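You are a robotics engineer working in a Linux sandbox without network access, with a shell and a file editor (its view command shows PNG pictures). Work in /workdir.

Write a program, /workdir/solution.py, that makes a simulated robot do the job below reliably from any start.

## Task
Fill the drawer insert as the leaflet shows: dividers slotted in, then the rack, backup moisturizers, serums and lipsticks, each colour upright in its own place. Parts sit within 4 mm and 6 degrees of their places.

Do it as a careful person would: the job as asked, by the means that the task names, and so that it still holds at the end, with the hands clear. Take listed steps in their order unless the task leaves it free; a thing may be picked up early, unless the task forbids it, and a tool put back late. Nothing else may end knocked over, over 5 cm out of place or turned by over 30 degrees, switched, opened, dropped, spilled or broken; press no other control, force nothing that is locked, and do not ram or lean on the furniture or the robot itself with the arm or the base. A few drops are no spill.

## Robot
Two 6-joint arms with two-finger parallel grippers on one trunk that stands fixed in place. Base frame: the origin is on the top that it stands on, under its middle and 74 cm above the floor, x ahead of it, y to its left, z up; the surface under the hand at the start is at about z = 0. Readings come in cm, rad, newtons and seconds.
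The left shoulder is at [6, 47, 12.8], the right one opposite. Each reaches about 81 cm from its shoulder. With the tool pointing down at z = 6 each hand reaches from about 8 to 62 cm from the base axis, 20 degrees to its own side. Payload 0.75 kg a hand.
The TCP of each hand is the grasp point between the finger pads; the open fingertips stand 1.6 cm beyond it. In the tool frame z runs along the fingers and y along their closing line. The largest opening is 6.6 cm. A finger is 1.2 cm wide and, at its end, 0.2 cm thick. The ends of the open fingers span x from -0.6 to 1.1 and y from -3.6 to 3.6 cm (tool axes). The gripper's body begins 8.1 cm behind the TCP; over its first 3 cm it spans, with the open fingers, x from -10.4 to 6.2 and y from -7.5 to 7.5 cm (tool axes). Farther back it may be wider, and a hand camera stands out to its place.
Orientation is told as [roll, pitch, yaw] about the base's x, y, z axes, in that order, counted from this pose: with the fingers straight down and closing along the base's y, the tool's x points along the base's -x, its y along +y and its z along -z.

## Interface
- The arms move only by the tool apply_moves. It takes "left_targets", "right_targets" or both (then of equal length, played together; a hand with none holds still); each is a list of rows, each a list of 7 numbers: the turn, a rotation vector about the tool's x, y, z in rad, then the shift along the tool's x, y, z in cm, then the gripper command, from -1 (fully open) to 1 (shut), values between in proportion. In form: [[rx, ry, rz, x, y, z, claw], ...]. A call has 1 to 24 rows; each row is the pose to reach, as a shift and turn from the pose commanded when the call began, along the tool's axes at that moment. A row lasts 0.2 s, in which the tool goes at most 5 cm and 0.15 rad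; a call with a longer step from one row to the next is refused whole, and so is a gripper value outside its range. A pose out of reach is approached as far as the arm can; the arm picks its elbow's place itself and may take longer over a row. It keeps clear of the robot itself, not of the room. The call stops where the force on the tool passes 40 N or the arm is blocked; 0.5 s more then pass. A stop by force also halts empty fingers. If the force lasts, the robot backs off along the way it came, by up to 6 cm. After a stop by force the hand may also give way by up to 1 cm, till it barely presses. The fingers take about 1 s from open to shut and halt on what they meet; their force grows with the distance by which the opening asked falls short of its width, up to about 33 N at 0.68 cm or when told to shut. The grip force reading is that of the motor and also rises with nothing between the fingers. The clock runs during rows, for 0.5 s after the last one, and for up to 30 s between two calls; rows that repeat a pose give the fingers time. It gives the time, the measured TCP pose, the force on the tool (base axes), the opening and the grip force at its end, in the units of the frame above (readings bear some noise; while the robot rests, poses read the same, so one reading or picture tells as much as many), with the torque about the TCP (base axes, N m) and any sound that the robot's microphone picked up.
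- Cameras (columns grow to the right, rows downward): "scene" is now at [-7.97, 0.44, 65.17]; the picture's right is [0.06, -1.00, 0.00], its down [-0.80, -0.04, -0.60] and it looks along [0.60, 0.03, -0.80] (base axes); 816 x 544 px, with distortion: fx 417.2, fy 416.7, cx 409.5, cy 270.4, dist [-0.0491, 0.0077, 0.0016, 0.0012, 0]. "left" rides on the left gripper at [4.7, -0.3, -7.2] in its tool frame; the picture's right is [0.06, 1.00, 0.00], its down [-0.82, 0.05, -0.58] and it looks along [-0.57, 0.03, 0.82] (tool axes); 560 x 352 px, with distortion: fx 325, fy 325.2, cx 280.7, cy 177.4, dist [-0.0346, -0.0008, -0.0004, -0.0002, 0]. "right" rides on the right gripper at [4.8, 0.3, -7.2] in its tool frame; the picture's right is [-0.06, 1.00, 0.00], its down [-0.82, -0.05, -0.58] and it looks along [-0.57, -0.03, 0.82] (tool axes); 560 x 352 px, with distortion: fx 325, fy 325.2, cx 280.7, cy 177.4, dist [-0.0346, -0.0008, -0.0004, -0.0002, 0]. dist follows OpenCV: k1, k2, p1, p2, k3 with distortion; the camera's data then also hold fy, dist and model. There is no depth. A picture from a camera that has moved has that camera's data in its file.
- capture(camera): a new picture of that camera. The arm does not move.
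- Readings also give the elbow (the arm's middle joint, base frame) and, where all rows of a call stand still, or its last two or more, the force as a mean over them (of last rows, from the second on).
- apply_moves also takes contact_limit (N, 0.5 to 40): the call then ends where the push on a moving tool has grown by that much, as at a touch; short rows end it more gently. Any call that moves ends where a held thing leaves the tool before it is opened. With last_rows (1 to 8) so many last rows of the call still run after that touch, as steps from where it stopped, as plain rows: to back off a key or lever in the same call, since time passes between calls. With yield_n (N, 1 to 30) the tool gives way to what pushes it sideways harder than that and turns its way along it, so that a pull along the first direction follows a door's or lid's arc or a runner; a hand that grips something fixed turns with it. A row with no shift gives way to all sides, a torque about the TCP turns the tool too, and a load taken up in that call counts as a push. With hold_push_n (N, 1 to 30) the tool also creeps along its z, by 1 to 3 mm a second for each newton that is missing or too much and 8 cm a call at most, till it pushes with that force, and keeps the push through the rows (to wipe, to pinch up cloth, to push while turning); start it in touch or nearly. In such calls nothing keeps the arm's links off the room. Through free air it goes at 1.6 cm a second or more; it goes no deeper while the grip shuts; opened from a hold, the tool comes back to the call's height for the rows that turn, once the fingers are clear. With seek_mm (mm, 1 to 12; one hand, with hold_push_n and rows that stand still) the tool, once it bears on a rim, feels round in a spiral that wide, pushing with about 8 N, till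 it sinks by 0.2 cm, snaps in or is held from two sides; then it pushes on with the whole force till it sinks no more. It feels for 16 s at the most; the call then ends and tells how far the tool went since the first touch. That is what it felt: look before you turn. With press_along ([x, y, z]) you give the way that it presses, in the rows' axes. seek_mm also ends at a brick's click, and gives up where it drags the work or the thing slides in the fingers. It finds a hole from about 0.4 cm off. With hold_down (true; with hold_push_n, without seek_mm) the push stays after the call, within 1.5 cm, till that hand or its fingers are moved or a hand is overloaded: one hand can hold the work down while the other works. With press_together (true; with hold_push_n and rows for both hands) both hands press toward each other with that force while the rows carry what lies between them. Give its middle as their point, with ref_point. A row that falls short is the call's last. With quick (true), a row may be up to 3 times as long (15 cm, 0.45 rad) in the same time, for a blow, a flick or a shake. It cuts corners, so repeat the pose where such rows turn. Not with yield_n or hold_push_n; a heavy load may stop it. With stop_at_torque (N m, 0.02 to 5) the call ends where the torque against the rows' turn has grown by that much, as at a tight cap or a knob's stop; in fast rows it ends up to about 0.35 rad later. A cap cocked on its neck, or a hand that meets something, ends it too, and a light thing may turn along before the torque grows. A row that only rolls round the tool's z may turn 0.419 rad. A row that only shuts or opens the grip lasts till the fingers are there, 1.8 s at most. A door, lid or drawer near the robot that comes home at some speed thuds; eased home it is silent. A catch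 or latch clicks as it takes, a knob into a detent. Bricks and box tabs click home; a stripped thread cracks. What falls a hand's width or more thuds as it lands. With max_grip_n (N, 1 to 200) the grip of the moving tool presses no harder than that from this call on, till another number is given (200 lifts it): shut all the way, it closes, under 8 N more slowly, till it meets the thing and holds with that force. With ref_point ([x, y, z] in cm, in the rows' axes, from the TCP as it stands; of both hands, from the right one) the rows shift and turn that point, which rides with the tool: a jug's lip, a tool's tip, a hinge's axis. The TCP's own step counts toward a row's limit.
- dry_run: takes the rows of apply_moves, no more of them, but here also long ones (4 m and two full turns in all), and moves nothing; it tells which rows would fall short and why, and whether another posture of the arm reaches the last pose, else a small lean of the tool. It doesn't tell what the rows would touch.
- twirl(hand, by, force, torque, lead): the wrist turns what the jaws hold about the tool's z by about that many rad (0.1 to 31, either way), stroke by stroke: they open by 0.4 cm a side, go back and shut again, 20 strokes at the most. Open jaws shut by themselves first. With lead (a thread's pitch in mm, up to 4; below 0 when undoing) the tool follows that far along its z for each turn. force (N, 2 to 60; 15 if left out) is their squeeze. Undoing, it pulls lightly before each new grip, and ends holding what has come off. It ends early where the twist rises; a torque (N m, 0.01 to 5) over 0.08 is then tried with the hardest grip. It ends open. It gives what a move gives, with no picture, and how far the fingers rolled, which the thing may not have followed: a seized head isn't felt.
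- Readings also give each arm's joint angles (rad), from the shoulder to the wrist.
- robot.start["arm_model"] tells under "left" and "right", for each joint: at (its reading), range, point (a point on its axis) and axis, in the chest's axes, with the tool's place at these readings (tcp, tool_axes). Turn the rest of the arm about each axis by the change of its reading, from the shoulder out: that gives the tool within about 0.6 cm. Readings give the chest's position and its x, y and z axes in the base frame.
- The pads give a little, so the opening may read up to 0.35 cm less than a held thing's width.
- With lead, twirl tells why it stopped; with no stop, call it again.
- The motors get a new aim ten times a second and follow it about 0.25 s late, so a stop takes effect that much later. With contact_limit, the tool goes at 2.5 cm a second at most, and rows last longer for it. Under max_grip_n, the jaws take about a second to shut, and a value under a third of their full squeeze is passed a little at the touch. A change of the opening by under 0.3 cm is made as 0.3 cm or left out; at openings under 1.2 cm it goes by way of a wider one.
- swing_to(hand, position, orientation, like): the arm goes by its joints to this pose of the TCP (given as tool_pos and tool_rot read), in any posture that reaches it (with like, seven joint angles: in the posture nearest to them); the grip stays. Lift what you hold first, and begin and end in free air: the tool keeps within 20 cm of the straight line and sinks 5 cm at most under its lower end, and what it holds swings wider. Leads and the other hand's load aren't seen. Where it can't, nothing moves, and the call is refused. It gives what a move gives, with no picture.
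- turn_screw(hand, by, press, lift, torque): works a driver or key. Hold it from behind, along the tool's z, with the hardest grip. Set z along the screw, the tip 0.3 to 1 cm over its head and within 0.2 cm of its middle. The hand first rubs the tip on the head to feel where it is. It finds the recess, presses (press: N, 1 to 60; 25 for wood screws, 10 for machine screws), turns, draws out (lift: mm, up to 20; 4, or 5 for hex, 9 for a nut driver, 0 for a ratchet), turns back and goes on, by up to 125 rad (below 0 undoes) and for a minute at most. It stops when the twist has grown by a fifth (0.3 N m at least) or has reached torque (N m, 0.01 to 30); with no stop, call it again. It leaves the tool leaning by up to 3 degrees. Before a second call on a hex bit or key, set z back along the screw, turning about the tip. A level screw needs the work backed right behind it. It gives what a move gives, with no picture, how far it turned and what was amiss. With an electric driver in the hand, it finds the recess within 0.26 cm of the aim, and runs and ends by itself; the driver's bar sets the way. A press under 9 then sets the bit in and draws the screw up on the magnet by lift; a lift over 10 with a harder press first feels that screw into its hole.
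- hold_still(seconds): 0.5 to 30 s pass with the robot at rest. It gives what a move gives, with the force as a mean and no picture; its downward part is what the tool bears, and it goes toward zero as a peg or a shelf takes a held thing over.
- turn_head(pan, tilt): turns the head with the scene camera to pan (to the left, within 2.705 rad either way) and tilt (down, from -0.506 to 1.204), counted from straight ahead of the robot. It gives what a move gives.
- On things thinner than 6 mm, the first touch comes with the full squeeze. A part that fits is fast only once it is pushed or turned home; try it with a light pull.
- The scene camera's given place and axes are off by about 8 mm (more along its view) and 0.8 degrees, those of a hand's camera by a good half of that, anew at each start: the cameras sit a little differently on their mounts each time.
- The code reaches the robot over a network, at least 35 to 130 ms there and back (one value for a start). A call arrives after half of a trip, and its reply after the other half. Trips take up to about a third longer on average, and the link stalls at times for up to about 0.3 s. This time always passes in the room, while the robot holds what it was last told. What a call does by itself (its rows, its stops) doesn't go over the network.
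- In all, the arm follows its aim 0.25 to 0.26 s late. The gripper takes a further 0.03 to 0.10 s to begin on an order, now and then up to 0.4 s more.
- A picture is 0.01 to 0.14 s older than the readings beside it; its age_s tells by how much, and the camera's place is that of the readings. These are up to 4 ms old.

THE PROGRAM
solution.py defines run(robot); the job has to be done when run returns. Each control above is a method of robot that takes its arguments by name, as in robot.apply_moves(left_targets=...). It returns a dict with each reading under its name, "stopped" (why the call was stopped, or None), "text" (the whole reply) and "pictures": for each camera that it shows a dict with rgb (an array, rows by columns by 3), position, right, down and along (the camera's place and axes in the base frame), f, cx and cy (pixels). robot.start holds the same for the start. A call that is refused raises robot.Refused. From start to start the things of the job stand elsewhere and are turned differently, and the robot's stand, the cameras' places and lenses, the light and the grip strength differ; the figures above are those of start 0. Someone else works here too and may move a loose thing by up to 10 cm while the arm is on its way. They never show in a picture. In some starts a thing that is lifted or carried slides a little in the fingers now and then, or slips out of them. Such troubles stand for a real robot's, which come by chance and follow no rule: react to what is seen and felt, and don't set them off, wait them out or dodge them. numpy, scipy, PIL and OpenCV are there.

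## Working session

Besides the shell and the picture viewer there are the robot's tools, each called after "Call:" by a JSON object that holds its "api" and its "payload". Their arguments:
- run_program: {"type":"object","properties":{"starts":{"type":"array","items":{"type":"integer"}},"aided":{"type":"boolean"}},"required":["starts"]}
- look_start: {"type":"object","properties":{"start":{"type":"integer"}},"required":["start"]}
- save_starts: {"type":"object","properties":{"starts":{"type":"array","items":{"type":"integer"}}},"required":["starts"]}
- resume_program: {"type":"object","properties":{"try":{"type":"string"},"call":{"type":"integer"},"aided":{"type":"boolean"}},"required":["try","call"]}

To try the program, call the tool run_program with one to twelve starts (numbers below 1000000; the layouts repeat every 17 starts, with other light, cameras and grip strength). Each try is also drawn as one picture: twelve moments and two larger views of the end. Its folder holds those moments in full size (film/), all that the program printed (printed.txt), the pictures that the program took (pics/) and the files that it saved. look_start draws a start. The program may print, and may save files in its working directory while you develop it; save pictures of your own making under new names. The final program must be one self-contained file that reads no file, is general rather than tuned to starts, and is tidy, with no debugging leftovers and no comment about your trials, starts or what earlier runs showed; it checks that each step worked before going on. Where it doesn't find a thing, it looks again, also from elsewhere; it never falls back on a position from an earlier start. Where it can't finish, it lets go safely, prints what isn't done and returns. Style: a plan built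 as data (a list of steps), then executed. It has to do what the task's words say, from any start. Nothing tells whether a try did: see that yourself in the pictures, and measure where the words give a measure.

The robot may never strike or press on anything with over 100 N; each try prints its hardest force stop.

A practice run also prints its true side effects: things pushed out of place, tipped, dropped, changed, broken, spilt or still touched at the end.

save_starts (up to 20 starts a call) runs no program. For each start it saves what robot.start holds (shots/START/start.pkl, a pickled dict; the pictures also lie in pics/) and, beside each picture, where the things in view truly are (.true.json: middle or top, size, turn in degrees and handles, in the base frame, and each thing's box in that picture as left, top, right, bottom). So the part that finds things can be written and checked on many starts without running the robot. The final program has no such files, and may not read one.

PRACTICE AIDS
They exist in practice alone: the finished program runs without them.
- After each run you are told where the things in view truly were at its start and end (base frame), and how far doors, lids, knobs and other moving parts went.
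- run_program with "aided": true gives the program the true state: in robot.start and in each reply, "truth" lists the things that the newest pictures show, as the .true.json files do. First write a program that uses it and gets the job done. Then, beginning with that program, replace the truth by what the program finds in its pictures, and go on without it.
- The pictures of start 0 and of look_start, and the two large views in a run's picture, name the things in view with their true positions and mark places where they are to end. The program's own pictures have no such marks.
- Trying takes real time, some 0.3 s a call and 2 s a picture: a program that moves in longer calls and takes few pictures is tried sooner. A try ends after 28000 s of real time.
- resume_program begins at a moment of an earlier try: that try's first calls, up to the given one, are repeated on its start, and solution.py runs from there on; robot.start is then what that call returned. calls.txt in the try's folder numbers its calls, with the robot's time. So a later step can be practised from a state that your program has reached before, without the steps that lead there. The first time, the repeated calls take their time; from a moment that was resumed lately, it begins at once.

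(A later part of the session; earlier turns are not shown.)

View /workdir/v/m0.png

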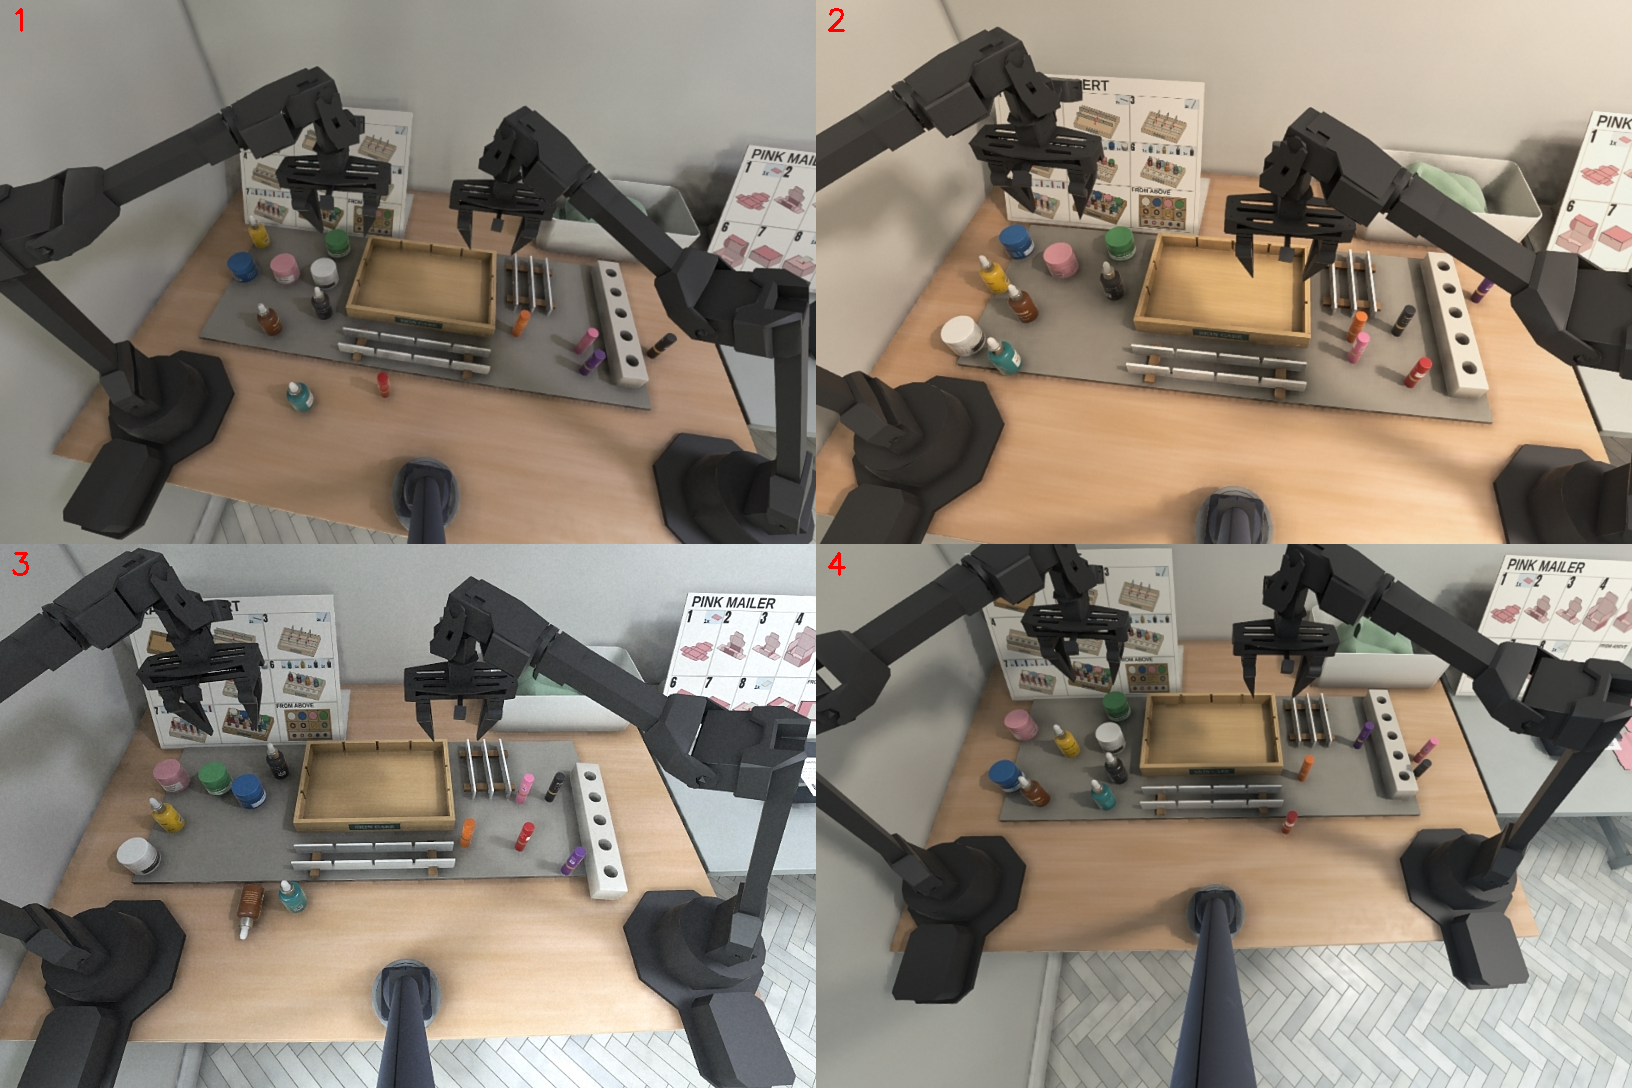

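View /workdir/v/m1.png

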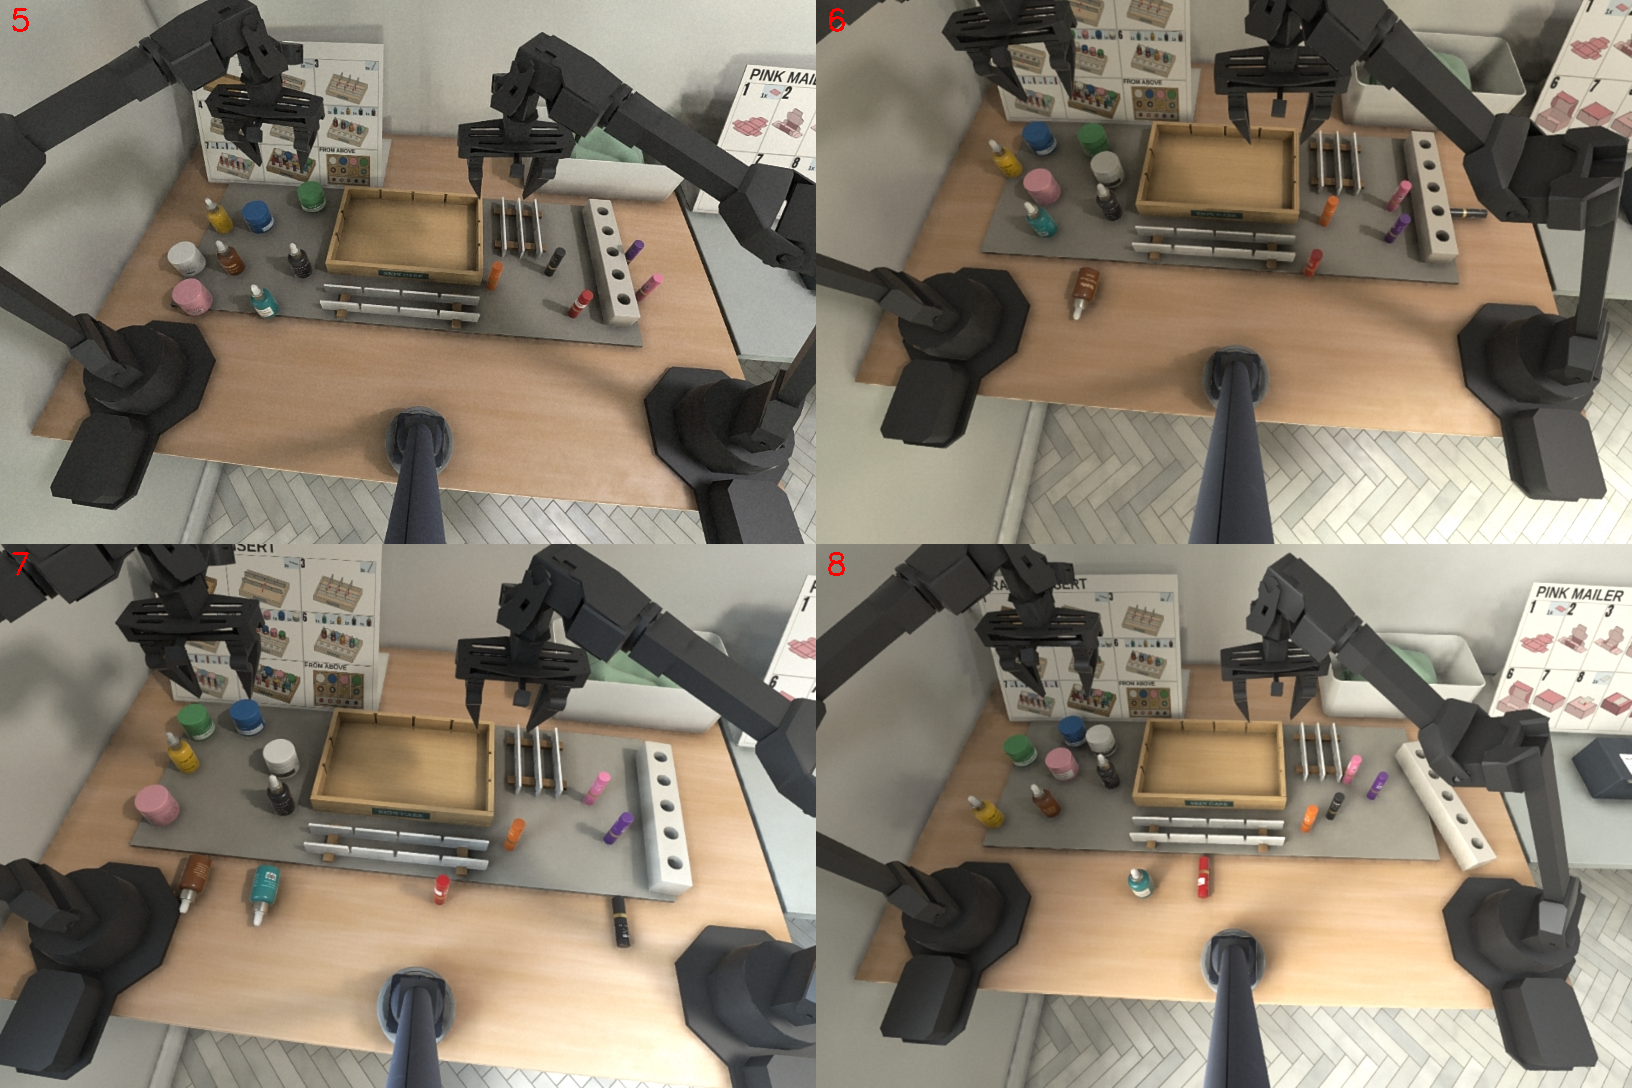

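View /workdir/v/m2.png

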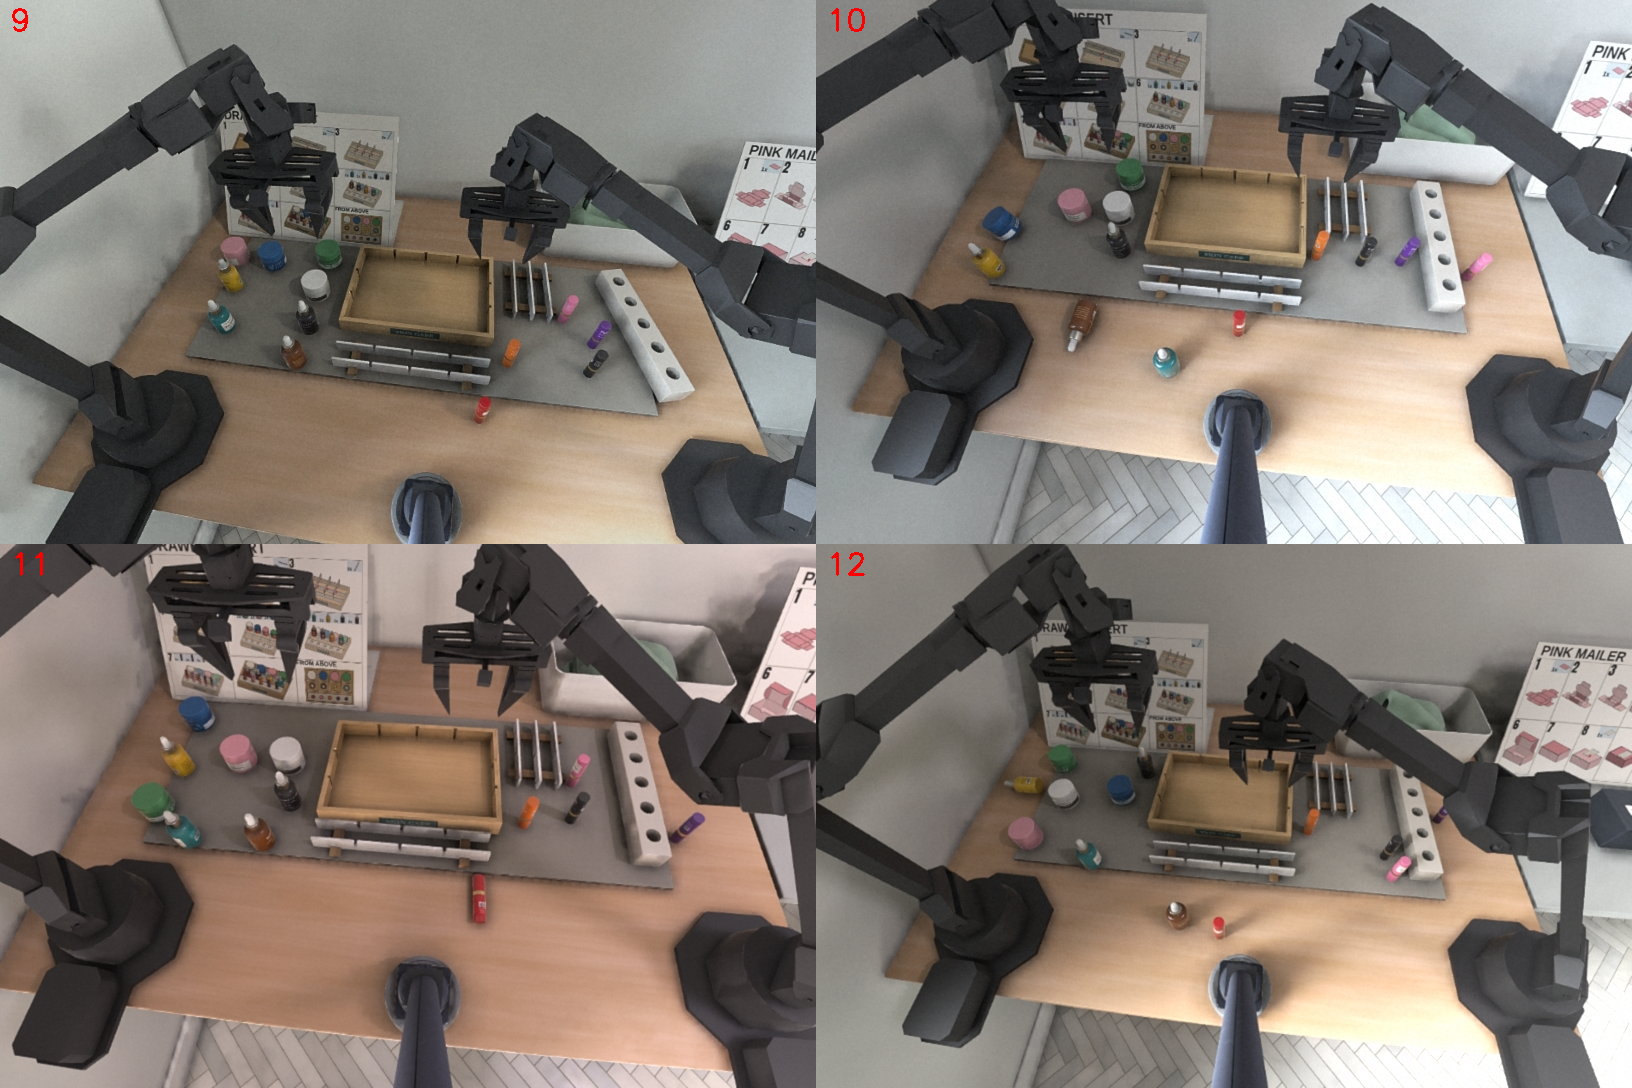

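View /workdir/v/m3.png

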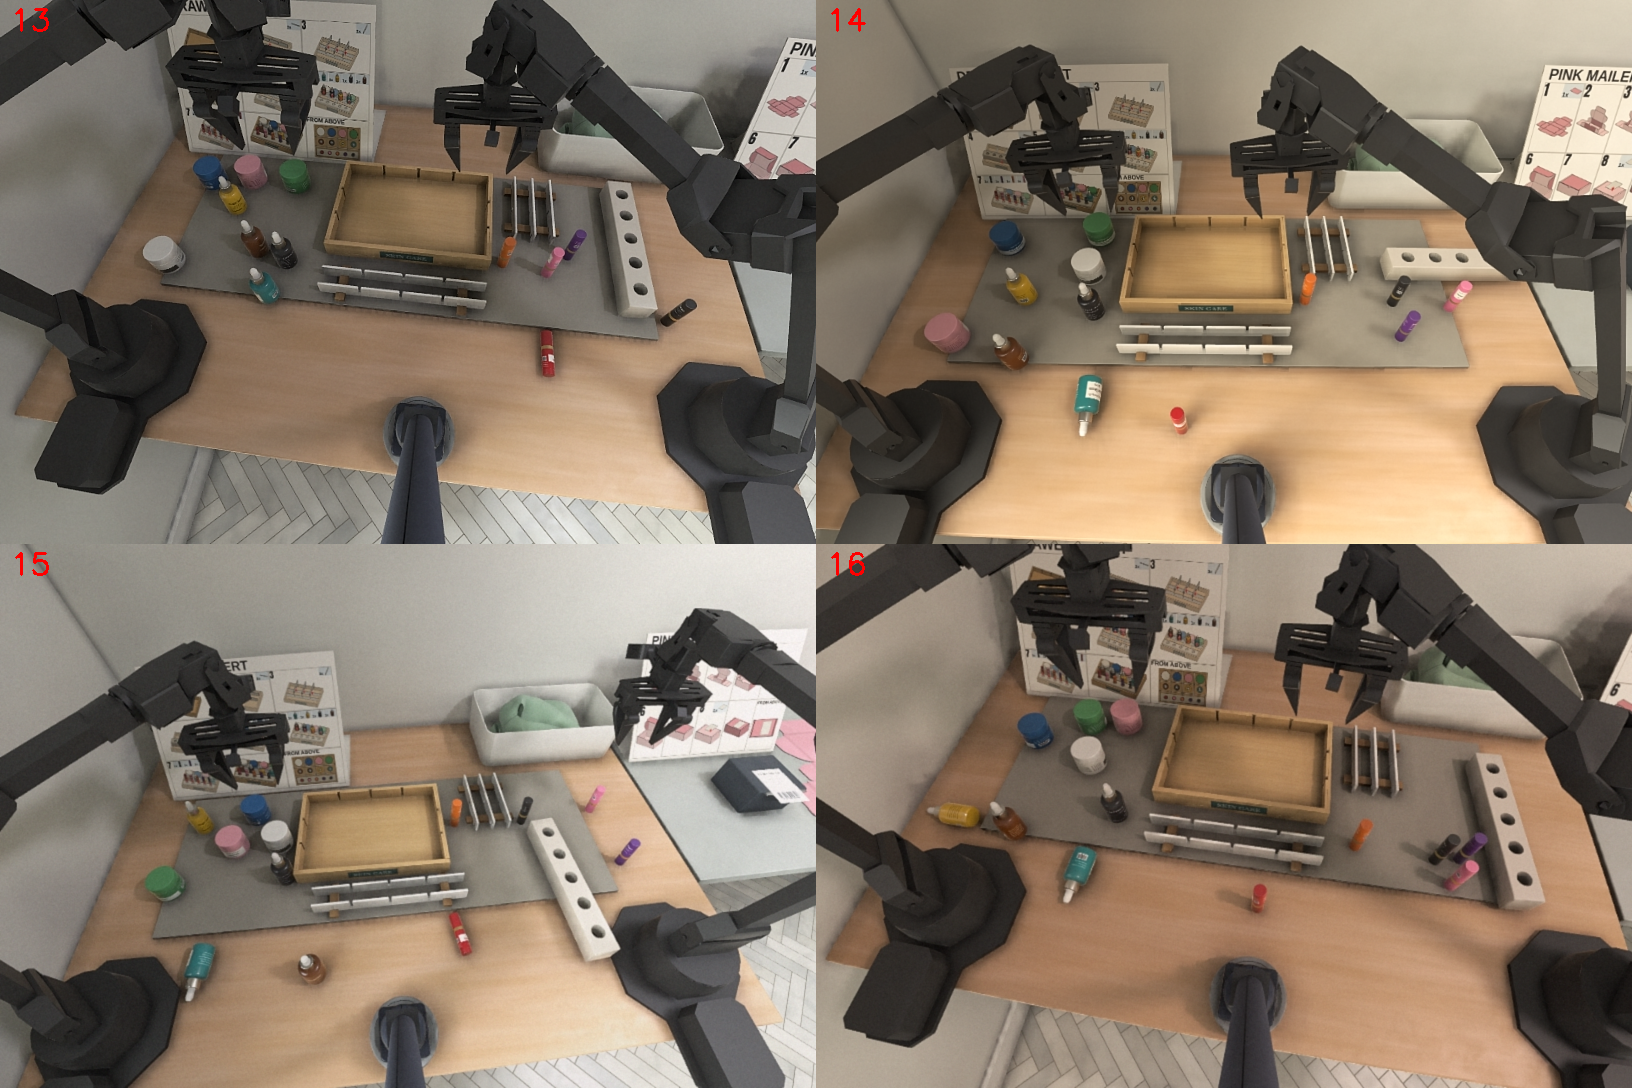

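```bash
cd /workdir; python3 -c "
import cv2,numpy as np
ims=[]
for i in range(17):
    im=cv2.imread(f'shots/{i}/pics/000_left.png')[::-1,::-1].copy()
    cv2.putText(im,str(i),(10,30),0,1,(0,0,255),2)
    ims.append(im)
cv2.imwrite('v/l0.png',np.vstack([np.hstack(ims[3*r:3*r+3]) for r in range(3)]))
ims.append(ims[0]*0)
cv2.imwrite('v/l1.png',np.vstack([np.hstack(ims[9+3*r:9+3*r+3]) for r in range(3)]))
"
```

```text
(no output)
```

View /workdir/v/l0.png

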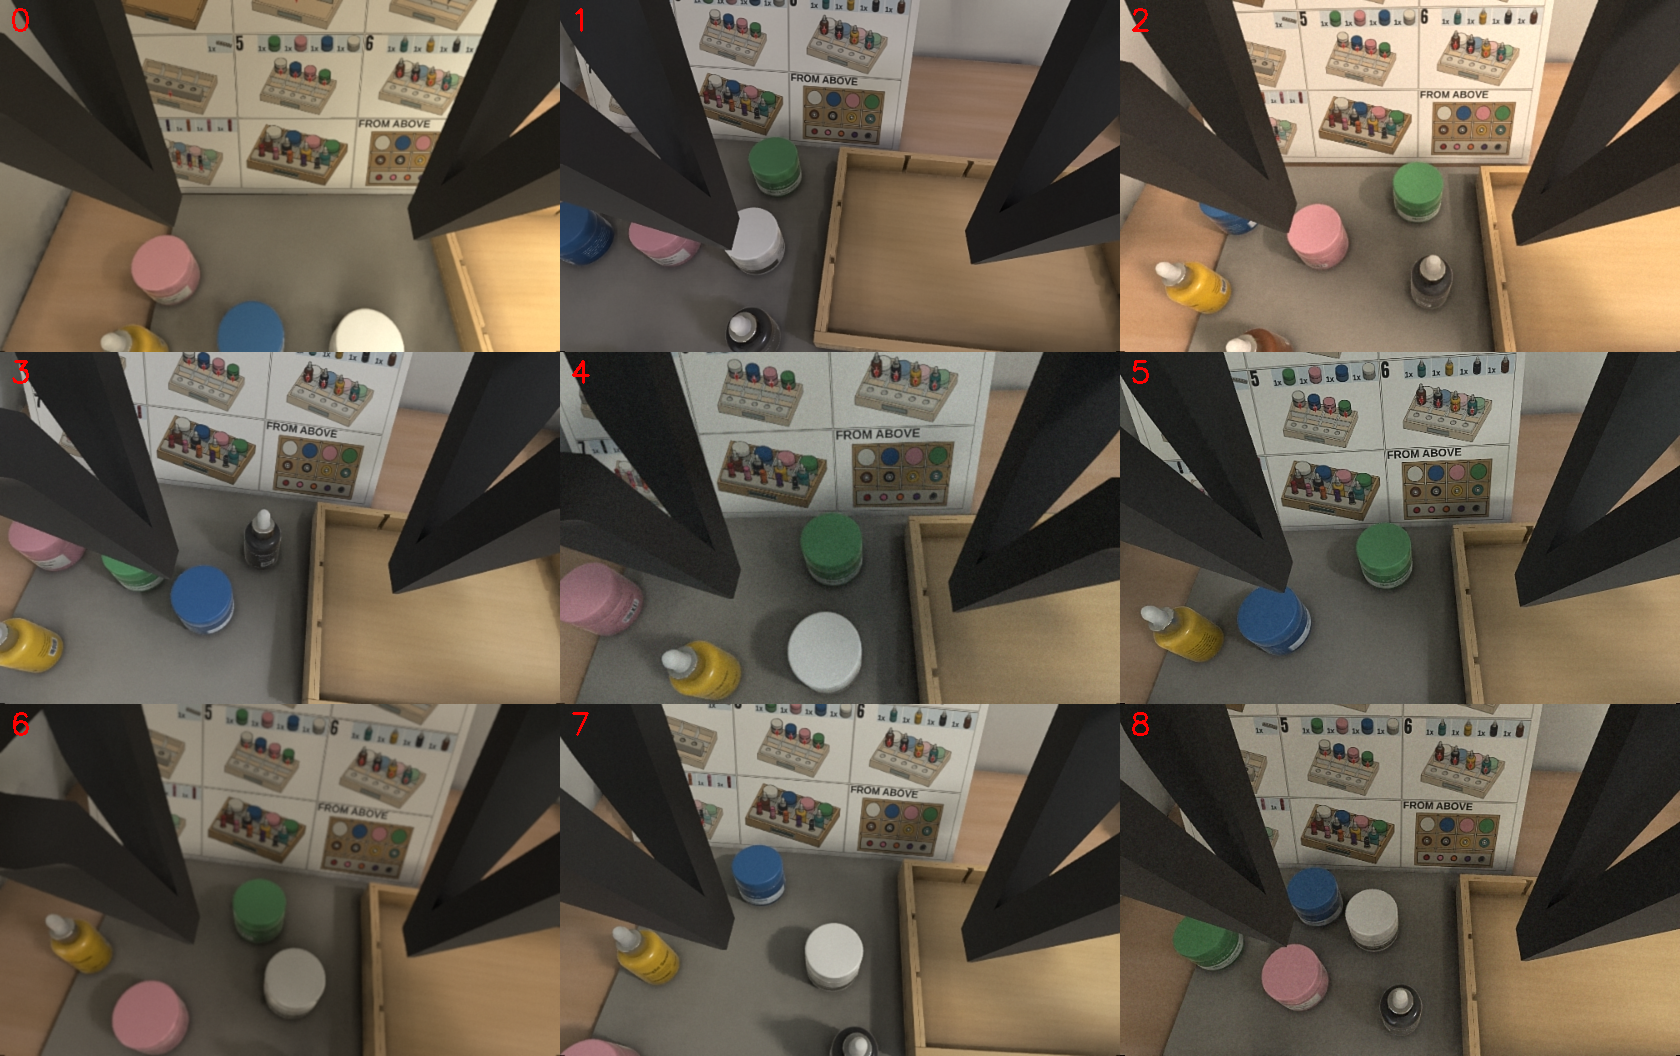

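Call:
{"api": "look_start", "payload": {"start": 11}}

```text
time: 0.0
left_tool_pos: [28.22, 21.33, 32.17]
left_tool_rot: [0.011, 0.009, -0.003]
left_ft_force: [-0.5, -0.3, -0.6]
left_moment: [-0.04, -0.06, -0.02]
left_finger_gap: 6.59
left_grip_force: 0.0
left_joint angles: [0.857, -0.009, 0.0, 1.265, 0.0, 1.899, 0.853]
left_elbow: [9.69, 42.71, 42.89]
right_tool_pos: [35.09, -3.92, 22.34]
right_tool_rot: [-0.014, 0.011, 0.003]
right_ft_force: [0.2, -1.6, -0.4]
right_moment: [0.01, -0.01, -0.02]
right_finger_gap: 6.59
right_grip_force: 0.1
right_joint angles: [0.977, 0.735, 0.0, 0.452, 0.0, 1.972, 0.972]
right_elbow: [19.7, -26.71, 31.1]
chest position: [-0.01, -0.02, 12.81]
chest axes: [[1.0, 0.0, 0.0], [0.0, 1.0, 0.0], [0.0, 0.0, 1.0]]
head pan, tilt: [0.094, 1.047]
pictures: runs/002_start11/pics/000_scene.png, runs/002_start11/pics/000_right.png, runs/002_start11/pics/000_left.png
```

View /workdir/runs/002_start11/pics/000_scene.png

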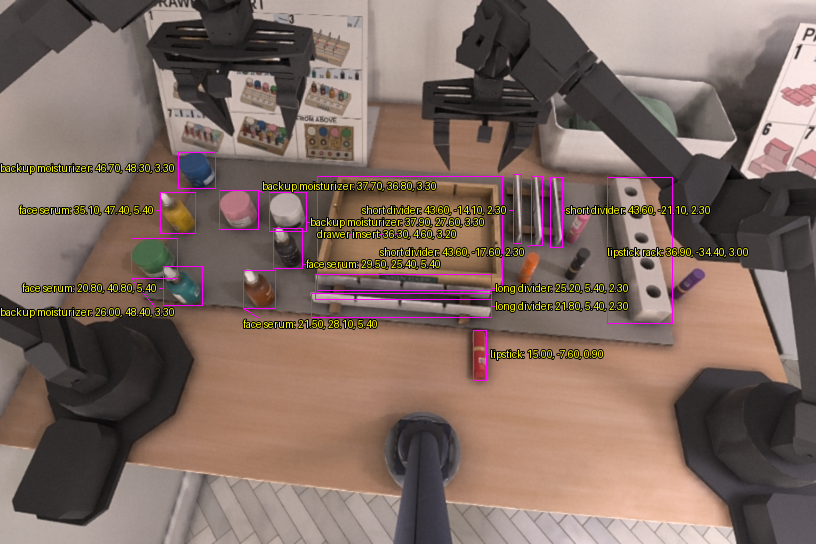

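```bash
cd /workdir; cat > dev/base0.py <<'EOF'
import numpy as np, cv2, pickle, time
from scipy.spatial.transform import Rotation as Rot
R0=np.diag([-1.,1,-1])
def rpy2R(r): return Rot.from_euler('xyz',r).as_matrix()@R0
def R2rpy(R): return Rot.from_matrix(R@R0).as_euler('xyz')
class Bot:
    def __init__(s,robot):
        s.r=robot; s.last=robot.start; s.log=[]
        s.cmd={h:s.pose(h) for h in('left','right')}
        s.grip={'left':-1,'right':-1}
    def pose(s,h): return np.array(s.last[h+'_tool_pos'],float),rpy2R(s.last[h+'_tool_rot'])
    def move(s,h,p,rpy=None,grip=None,step=4.,hold=0,**kw):
        p0,Ra=s.cmd[h]; R=Ra if rpy is None else rpy2R(rpy)
        if grip is not None: s.grip[h]=grip
        d=Ra.T@(np.array(p,float)-p0); w=Rot.from_matrix(Ra.T@R).as_rotvec()
        n=int(max(1,np.ceil(np.linalg.norm(d)/step),np.ceil(np.linalg.norm(w)/0.14)))
        rows=[[*(w*i/n),*(d*i/n),s.grip[h]] for i in range(1,n+1)]
        rows+= [rows[-1]]*hold
        t=time.time()
        s.last=s.r.apply_moves(**{h+'_targets':[[float(x) for x in r] for r in rows]},**kw)
        s.cmd[h]=(np.array(p,float),R)
        q,Rq=s.pose(h)
        print(h,'cmd',np.round(p,2),np.round(R2rpy(R),3),'got',q,np.round(R2rpy(Rq),3),'F',s.last[h+'_ft_force'],s.last['stopped'],list(s.last['pictures']), round(time.time()-t,2))
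        return s.last
    def snap(s,c,name=None):
        r=s.r.capture(camera=c)
        s.log.append(dict(name=name,cam=c,reply={k:v for k,v in r.items() if k!='pictures'},pic=dict(r['pictures'][c]),last={k:v for k,v in s.last.items() if k!='pictures'},cmd=dict(s.cmd)))
        return r
    def save(s): pickle.dump(s.log,open('log.pkl','wb'))
EOF
cat dev/base0.py > solution.py; cat >> solution.py <<'EOF'
def run(robot):
    b=Bot(robot)
    print([k for k in dir(robot) if not k.startswith('_')])
    r=b.move('right',[25,-40,32]); print(r['text']); print({k:v for k,v in r.items() if k not in('pictures','text')})
    r=b.move('left',[25,42,32])
    r=b.snap('scene'); print(r['text']); print({k:v for k,v in r.items() if k not in('pictures','text')})
    b.move('left',[36,30,24],[0,-0.6,0]); b.snap('left')
    b.move('left',[46,22,16],[0,-0.6,0]); b.snap('left')
    b.move('left',[46,36,18],[0,-0.6,0]); b.snap('left')
    b.move('left',[46,30,26],[0,-0.6,0]); b.snap('left')
    b.move('left',[34,30,24],[0,0,0])
    b.move('left',[30,5,20],[0,0,0]); b.snap('left')
    b.move('left',[38,12,9],[0,0,0]); b.snap('left')
    b.move('left',[22,12,7],[0,0,0]); b.snap('left')
    b.move('left',[22,12,20],[0,0,0])
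    b.move('left',[25,42,32])
    b.move('right',[38,-18,16],[0,0,0]); b.snap('right')
    b.move('right',[43,-18,9],[0,0,1.57]); b.snap('right')
    b.move('right',[36,-34,15],[0,0,1.57]); b.snap('right')
    b.move('right',[40,-5,15],[0,0,1.57]);
    b.move('right',[40,12,8],[0,0,1.57]); b.snap('right')
    b.move('right',[40,12,20],[0,0,1.57],grip=1,hold=6); b.snap('right')
    b.move('right',[40,12,20],[0,0,1.57],grip=0,hold=6); b.snap('right')
    b.save()
EOF
```

```text
(no output)
```

Call:
{"api": "run_program", "payload": {"starts": [2], "aided": true}}

```text
start 2: the program ran to its end; ended at 35 s after 33 calls; force stops 0; side effects: none; picture: runs/003_start2/film.png
truly, at the start (base frame, cm): drawer insert middle [39.0, 5.2, 2.8], turned -90.0 degrees; long divider middle [24.5, 5.2, 2.3], turned -90.0 degrees; long divider middle [21.1, 5.2, 2.3], turned -90.0 degrees; short divider middle [43.0, -14.2, 2.3], turned 0.0 degrees; short divider middle [43.0, -17.7, 2.3], turned 0.0 degrees; short divider middle [43.0, -21.2, 2.3], turned 0.0 degrees; backup moisturizer middle [22.7, 48.4, 3.3], turned 40.0 degrees; backup moisturizer middle [44.4, 48.2, 3.3], turned 39.0 degrees; backup moisturizer middle [40.7, 37.5, 3.3], turned 136.0 degrees; backup moisturizer middle [46.3, 27.3, 3.3], turned -63.0 degrees; face serum middle [29.5, 40.4, 5.4], turned -72.0 degrees; face serum middle [36.2, 26.0, 5.4], turned 116.0 degrees; face serum middle [35.0, 48.3, 5.4], turned -111.0 degrees; face serum middle [19.5, 39.3, 5.4], turned 33.0 degrees; lipstick rack middle [36.4, -34.6, 3.0], turned 0.0 degrees; lipstick middle [24.3, -26.3, 4.6], turned -51.0 degrees
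truly, at the end (base frame, cm): drawer insert middle [39.0, 5.2, 2.8], turned -90.0 degrees; long divider middle [24.5, 5.2, 2.3], turned -90.0 degrees; long divider middle [21.1, 5.2, 2.3], turned -90.0 degrees; short divider middle [43.0, -14.2, 2.3], turned 0.0 degrees; short divider middle [43.0, -17.7, 2.3], turned 0.0 degrees; short divider middle [43.0, -21.2, 2.3], turned 0.0 degrees; backup moisturizer middle [22.7, 48.4, 3.3], turned 40.0 degrees; backup moisturizer middle [44.4, 48.2, 3.3], turned 39.0 degrees; backup moisturizer middle [40.7, 37.5, 3.3], turned 136.0 degrees; backup moisturizer middle [46.3, 27.3, 3.3], turned -63.0 degrees; face serum middle [29.5, 40.4, 5.4], turned -72.0 degrees; face serum middle [36.2, 26.0, 5.4], turned 116.0 degrees; face serum middle [35.0, 48.3, 5.4], turned -111.0 degrees; face serum middle [19.5, 39.3, 5.4], turned 33.0 degrees; lipstick rack middle [36.4, -34.6, 3.0], turned 0.0 degrees; lipstick middle [24.3, -26.3, 4.6], turned -51.0 degrees
: [0.9, 9.9]}, {'name': 'face serum', 'centre': [35.0, 48.3, 5.4], 'size': [3.7, 3.7, 9.0], 'yaw': -111.0, 'tilt': 0, 'foot_top_z': [0.9, 9.9]}, {'name': 'face serum', 'centre': [19.5, 39.3, 5.4], 'size': [3.7, 3.7, 9.0], 'yaw': 33.0, 'tilt': 0, 'foot_top_z': [0.9, 9.9]}, {'name': 'lipstick rack', 'centre': [36.4, -34.6, 3.0], 'size': [27.7, 4.7, 4.2], 'yaw': 0.0, 'tilt': 0, 'foot_top_z': [0.9, 5.1]}, {'name': 'lipstick', 'centre': [24.3, -26.3, 4.6], 'size': [1.9, 1.9, 7.4], 'yaw': -51.0, 'tilt': 0, 'foot_top_z': [0.9, 8.3]}]}
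left cmd [36 30 24] [ 0.  -0.6  0. ] got [35.84 29.98 24.19] [-0.01  -0.599  0.007] F [0.0, 0.4, 5.3] None [] 1.21
left cmd [46 22 16] [ 0.  -0.6  0. ] got [45.81 22.02 15.94] [ 0.007 -0.592 -0.007] F [-7.7, 5.7, -0.3] None [] 1.07
left cmd [46 36 18] [ 0.  -0.6  0. ] got [46.12 35.8  17.55] [ 0.004 -0.587 -0.   ] F [10.8, -5.6, 1.0] None [] 1.05
left cmd [46 30 26] [ 0.  -0.6  0. ] got [45.96 30.09 25.82] [-0.003 -0.597 -0.002] F [-7.9, 5.4, -6.0] None [] 0.92
left cmd [34 30 24] [0. 0. 0.] got [34.31 29.94 23.75] [0.004 0.    0.   ] F [7.6, -5.7, 1.3] None [] 1.18
left cmd [30  5 20] [0. 0. 0.] got [29.96  4.82 19.99] [ 0.004 -0.003 -0.009] F [-7.5, 13.8, -6.1] None [] 1.49
left cmd [38 12  9] [0. 0. 0.] got [38.37 11.77  9.57] [ 0.    -0.007  0.002] F [1.1, -0.6, 3.8] None [] 1.07
left cmd [22 12  7] [0. 0. 0.] got [22.09 11.75  6.31] [ 0.019  0.    -0.005] F [5.2, -11.7, -2.4] None [] 1.22
left cmd [22 12 20] [0. 0. 0.] got [21.91 12.04 19.2 ] [ 0.021  0.002 -0.003] F [0.6, -1.8, -5.7] None [] 1.11
left cmd [25 42 32] [0. 0. 0.] got [24.91 41.91 31.73] [-0.002  0.005 -0.002] F [1.5, -0.5, -5.9] None [] 1.8
right cmd [ 38 -18  16] [0. 0. 0.] got [ 37.39 -18.54  16.4 ] [-0.004  0.007  0.002] F [-9.0, -9.0, -2.8] None [] 1.94
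right cmd [ 43 -18   9] [0.   0.   1.57] got [ 42.58 -18.06   9.17] [ 0.006 -0.007  1.567] F [-10.6, -8.3, -0.1] None [] 2.23
right cmd [ 36 -34  15] [0.   0.   1.57] got [ 36.11 -33.81  14.52] [-0.    -0.014  1.567] F [10.8, 4.3, 0.7] None [] 1.24
right cmd [40 -5 15] [0.   0.   1.57] got [39.8  -5.16 15.23] [ 0.004 -0.008  1.573] F [-14.1, -17.7, -6.2] None [] 1.74
right cmd [40 12  8] [0.   0.   1.57] got [39.8  -1.25 13.65] [ 0.002 -0.005  1.574] F [3.3, 4.6, 2.8] None [] 0.86
right cmd [40 12 20] [0.   0.   1.57] got [39.68 -1.41 14.06] [0.005 0.    1.571] F [-2.3, -4.0, 1.6] None [] 1.02
right cmd [40 12 20] [0.   0.   1.57] got [39.72 -1.37 14.31] [ 0.002 -0.007  1.571] F [-1.4, -2.8, 2.0] None [] 1.75
```

```bash
cd /workdir; ls runs/003_start2 runs/003_start2/pics; cut -c1-700 runs/003_start2/printed.txt | head -70; cat runs/003_start2/calls.txt | cut -c1-200 | tail -12
```

```text
runs/003_start2:
calls.txt
film
film.png
log.pkl
pics
printed.txt
solution.py

runs/003_start2/pics:
000_left.json
000_left.png
000_right.json
000_right.png
000_scene.json
000_scene.png
003_scene.json
003_scene.png
005_left.json
005_left.png
007_left.json
007_left.png
009_left.json
009_left.png
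012_left.json
012_left.png
015_left.json
015_left.png
018_left.json
018_left.png
020_left.json
020_left.png
025_right.json
025_right.png
028_right.json
028_right.png
030_right.json
030_right.png
034_right.json
034_right.png
036_right.json
036_right.png
038_right.json
038_right.png
['Refused', 'start']
right cmd [ 25 -40  32] [-0.016  0.007  0.003] got [ 25.23 -40.14  31.93] [0.002 0.005 0.004] F [6.9, 1.8, 5.3] None [] 1.97
time: 2.6
left_tool_pos: [31.47, 27.58, 27.5]
left_tool_rot: [0.009, 0.01, -0.002]
left_ft_force: [-2.2, 1.5, -3.3]
left_moment: [-0.22, -0.26, -0.04]
left_finger_gap: 6.59
left_grip_force: 0.1
left_joint angles: [0.653, -0.11, 0.0, 1.541, 0.0, 1.726, 0.649]
left_elbow: [8.1, 45.39, 43.3]
right_tool_pos: [25.23, -40.14, 31.93]
right_tool_rot: [0.002, 0.005, 0.004]
right_ft_force: [6.9, 1.8, 5.3]
right_moment: [0.17, -0.27, 0.02]
right_finger_gap: 6.59
right_grip_force: 0.1
right_joint angles: [0.34, -0.459, 0.0, 1.705, 0.003, 1.901, 0.337]
right_elbow: [-1.5, -49.6, 42.3]
right joints allow a turn about the tool's z of: [2.618, -3.316]
chest position: [0.01, 0.01, 12.79]
chest axes: [[1.0, 0.0, 0.0], [0.0, 1.0, 0.0], [0.0, 0.0, 1.0]]
head pan, tilt: [0.113, 0.895]
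{'stopped': None, 'time': 2.6, 'left_tool_pos': [31.47, 27.58, 27.5], 'left_tool_rot': [0.009, 0.01, -0.002], 'left_ft_force': [-2.2, 1.5, -3.3], 'left_moment': [-0.22, -0.26, -0.04], 'left_finger_gap': 6.59, 'left_grip_force': 0.1, 'left_joint angles': [0.653, -0.11, 0.0, 1.541, 0.0, 1.726, 0.649], 'left_elbow': [8.1, 45.39, 43.3], 'right_tool_pos': [25.23, -40.14, 31.93], 'right_tool_rot': [0.002, 0.005, 0.004], 'right_ft_force': [6.9, 1.8, 5.3], 'right_moment': [0.17, -0.27, 0.02], 'right_finger_gap': 6.59, 'right_grip_force': 0.1, 'right_joint angles': [0.34, -0.459, 0.0, 1.705, 0.003, 1.901, 0.337], 'right_elbow': [-1.5, -49.6, 42.3], "right joints allow a turn about the tool's z of": [
left cmd [25 42 32] [ 0.009  0.01  -0.002] got [25.23 41.86 32.09] [ 0.002  0.008 -0.002] F [6.2, -1.7, 3.9] None [] 1.16
taken
{'stopped': None, 'taken': '', 'truth': [{'name': 'drawer insert', 'centre': [39.0, 5.2, 2.8], 'size': [29.8, 20.6, 3.7], 'yaw': -90.0, 'tilt': 0, 'foot_top_z': [0.9, 4.6]}, {'name': 'long divider', 'centre': [24.5, 5.2, 2.3], 'size': [28.7, 0.4, 2.8], 'yaw': -90.0, 'tilt': 0, 'foot_top_z': [0.9, 3.7]}, {'name': 'long divider', 'centre': [21.1, 5.2, 2.3], 'size': [28.7, 0.4, 2.8], 'yaw': -90.0, 'tilt': 0, 'foot_top_z': [0.9, 3.7]}, {'name': 'short divider', 'centre': [43.0, -14.2, 2.3], 'size': [14.1, 0.4, 2.8], 'yaw': 0.0, 'tilt': 0, 'foot_top_z': [0.9, 3.7]}, {'name': 'short divider', 'centre': [43.0, -17.7, 2.3], 'size': [14.1, 0.4, 2.8], 'yaw': 0.0, 'tilt': 0, 'foot_top_z': [0.9, 3.7]}, 
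left cmd [36 30 24] [ 0.  -0.6  0. ] got [35.84 29.98 24.19] [-0.01  -0.599  0.007] F [0.0, 0.4, 5.3] None [] 1.21
left cmd [46 22 16] [ 0.  -0.6  0. ] got [45.81 22.02 15.94] [ 0.007 -0.592 -0.007] F [-7.7, 5.7, -0.3] None [] 1.07
left cmd [46 36 18] [ 0.  -0.6  0. ] got [46.12 35.8  17.55] [ 0.004 -0.587 -0.   ] F [10.8, -5.6, 1.0] None [] 1.05
left cmd [46 30 26] [ 0.  -0.6  0. ] got [45.96 30.09 25.82] [-0.003 -0.597 -0.002] F [-7.9, 5.4, -6.0] None [] 0.92
left cmd [34 30 24] [0. 0. 0.] got [34.31 29.94 23.75] [0.004 0.    0.   ] F [7.6, -5.7, 1.3] None [] 1.18
left cmd [30  5 20] [0. 0. 0.] got [29.96  4.82 19.99] [ 0.004 -0.003 -0.009] F [-7.5, 13.8, -6.1] None [] 1.49
left cmd [38 12  9] [0. 0. 0.] got [38.37 11.77  9.57] [ 0.    -0.007  0.002] F [1.1, -0.6, 3.8] None [] 1.07
left cmd [22 12  7] [0. 0. 0.] got [22.09 11.75  6.31] [ 0.019  0.    -0.005] F [5.2, -11.7, -2.4] None [] 1.22
left cmd [22 12 20] [0. 0. 0.] got [21.91 12.04 19.2 ] [ 0.021  0.002 -0.003] F [0.6, -1.8, -5.7] None [] 1.11
left cmd [25 42 32] [0. 0. 0.] got [24.91 41.91 31.73] [-0.002  0.005 -0.002] F [1.5, -0.5, -5.9] None [] 1.8
right cmd [ 38 -18  16] [0. 0. 0.] got [ 37.39 -18.54  16.4 ] [-0.004  0.007  0.002] F [-9.0, -9.0, -2.8] None [] 1.94
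right cmd [ 43 -18   9] [0.   0.   1.57] got [ 42.58 -18.06   9.17] [ 0.006 -0.007  1.567] F [-10.6, -8.3, -0.1] None [] 2.23
right cmd [ 36 -34  15] [0.   0.   1.57] got [ 36.11 -33.81  14.52] [-0.    -0.014  1.567] F [10.8, 4.3, 0.7] None [] 1.24
right cmd [40 -5 15] [0.   0.   1.57] got [39.8  -5.16 15.23] [ 0.004 -0.008  1.573] F [-14.1, -17.7, -6.2] None [] 1.74
right cmd [40 12  8] [0.   0.   1.57] got [39.8  -1.25 13.65] [ 0.002 -0.005  1.574] F [3.3, 4.6, 2.8] None [] 0.86
right cmd [40 12 20] [0.   0.   1.57] got [39.68 -1.41 14.06] [0.005 0.    1.571] F [-2.3, -4.0, 1.6] None [] 1.02
right cmd [40 12 20] [0.   0.   1.57] got [39.72 -1.37 14.31] [ 0.002 -0.007  1.571] F [-1.4, -2.8, 2.0] None [] 1.75
22 23.2 s capture
23 26.2 s apply_moves
24 26.3 s capture
25 27.9 s apply_moves
26 28.0 s capture
27 30.2 s apply_moves
28 31.3 s apply_moves
29 31.4 s capture
30 32.7 s apply_moves
31 32.8 s capture
32 35.2 s apply_moves
33 35.3 s capture
```

```bash
cd /workdir; cat > dev/mont.py <<'EOF'
import sys,cv2,numpy as np,glob,os
def mont(files,out,cols=3,scale=1.0,flip=True):
    ims=[]
    for f in files:
        im=cv2.imread(f)
        if flip and 'scene' not in f and im.shape[1]==560: im=im[::-1,::-1].copy()
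        if scale!=1: im=cv2.resize(im,None,fx=scale,fy=scale,interpolation=cv2.INTER_CUBIC if scale>1 else cv2.INTER_AREA)
        cv2.putText(im,os.path.basename(f)[:-4],(5,15),0,0.5,(0,255,255),1)
        ims.append(im)
    H=max(i.shape[0] for i in ims);W=max(i.shape[1] for i in ims)
    ims=[np.pad(i,((0,H-i.shape[0]),(0,W-i.shape[1]),(0,0))) for i in ims]
    while len(ims)%cols: ims.append(ims[0]*0)
    cv2.imwrite(out,np.vstack([np.hstack(ims[i:i+cols]) for i in range(0,len(ims),cols)]))
if __name__=='__main__':
    mont(sys.argv[4:],sys.argv[1],int(sys.argv[2]),float(sys.argv[3]))
EOF
P=runs/003_start2/pics; python3 dev/mont.py v/a.png 2 1.5 $P/005_left.png $P/007_left.png $P/009_left.png $P/012_left.png;  python3 dev/mont.py v/b.png 2 1.5 $P/015_left.png $P/018_left.png $P/020_left.png $P/025_right.png $P/028_right.png $P/030_right.png
```

```text
(no output)
```

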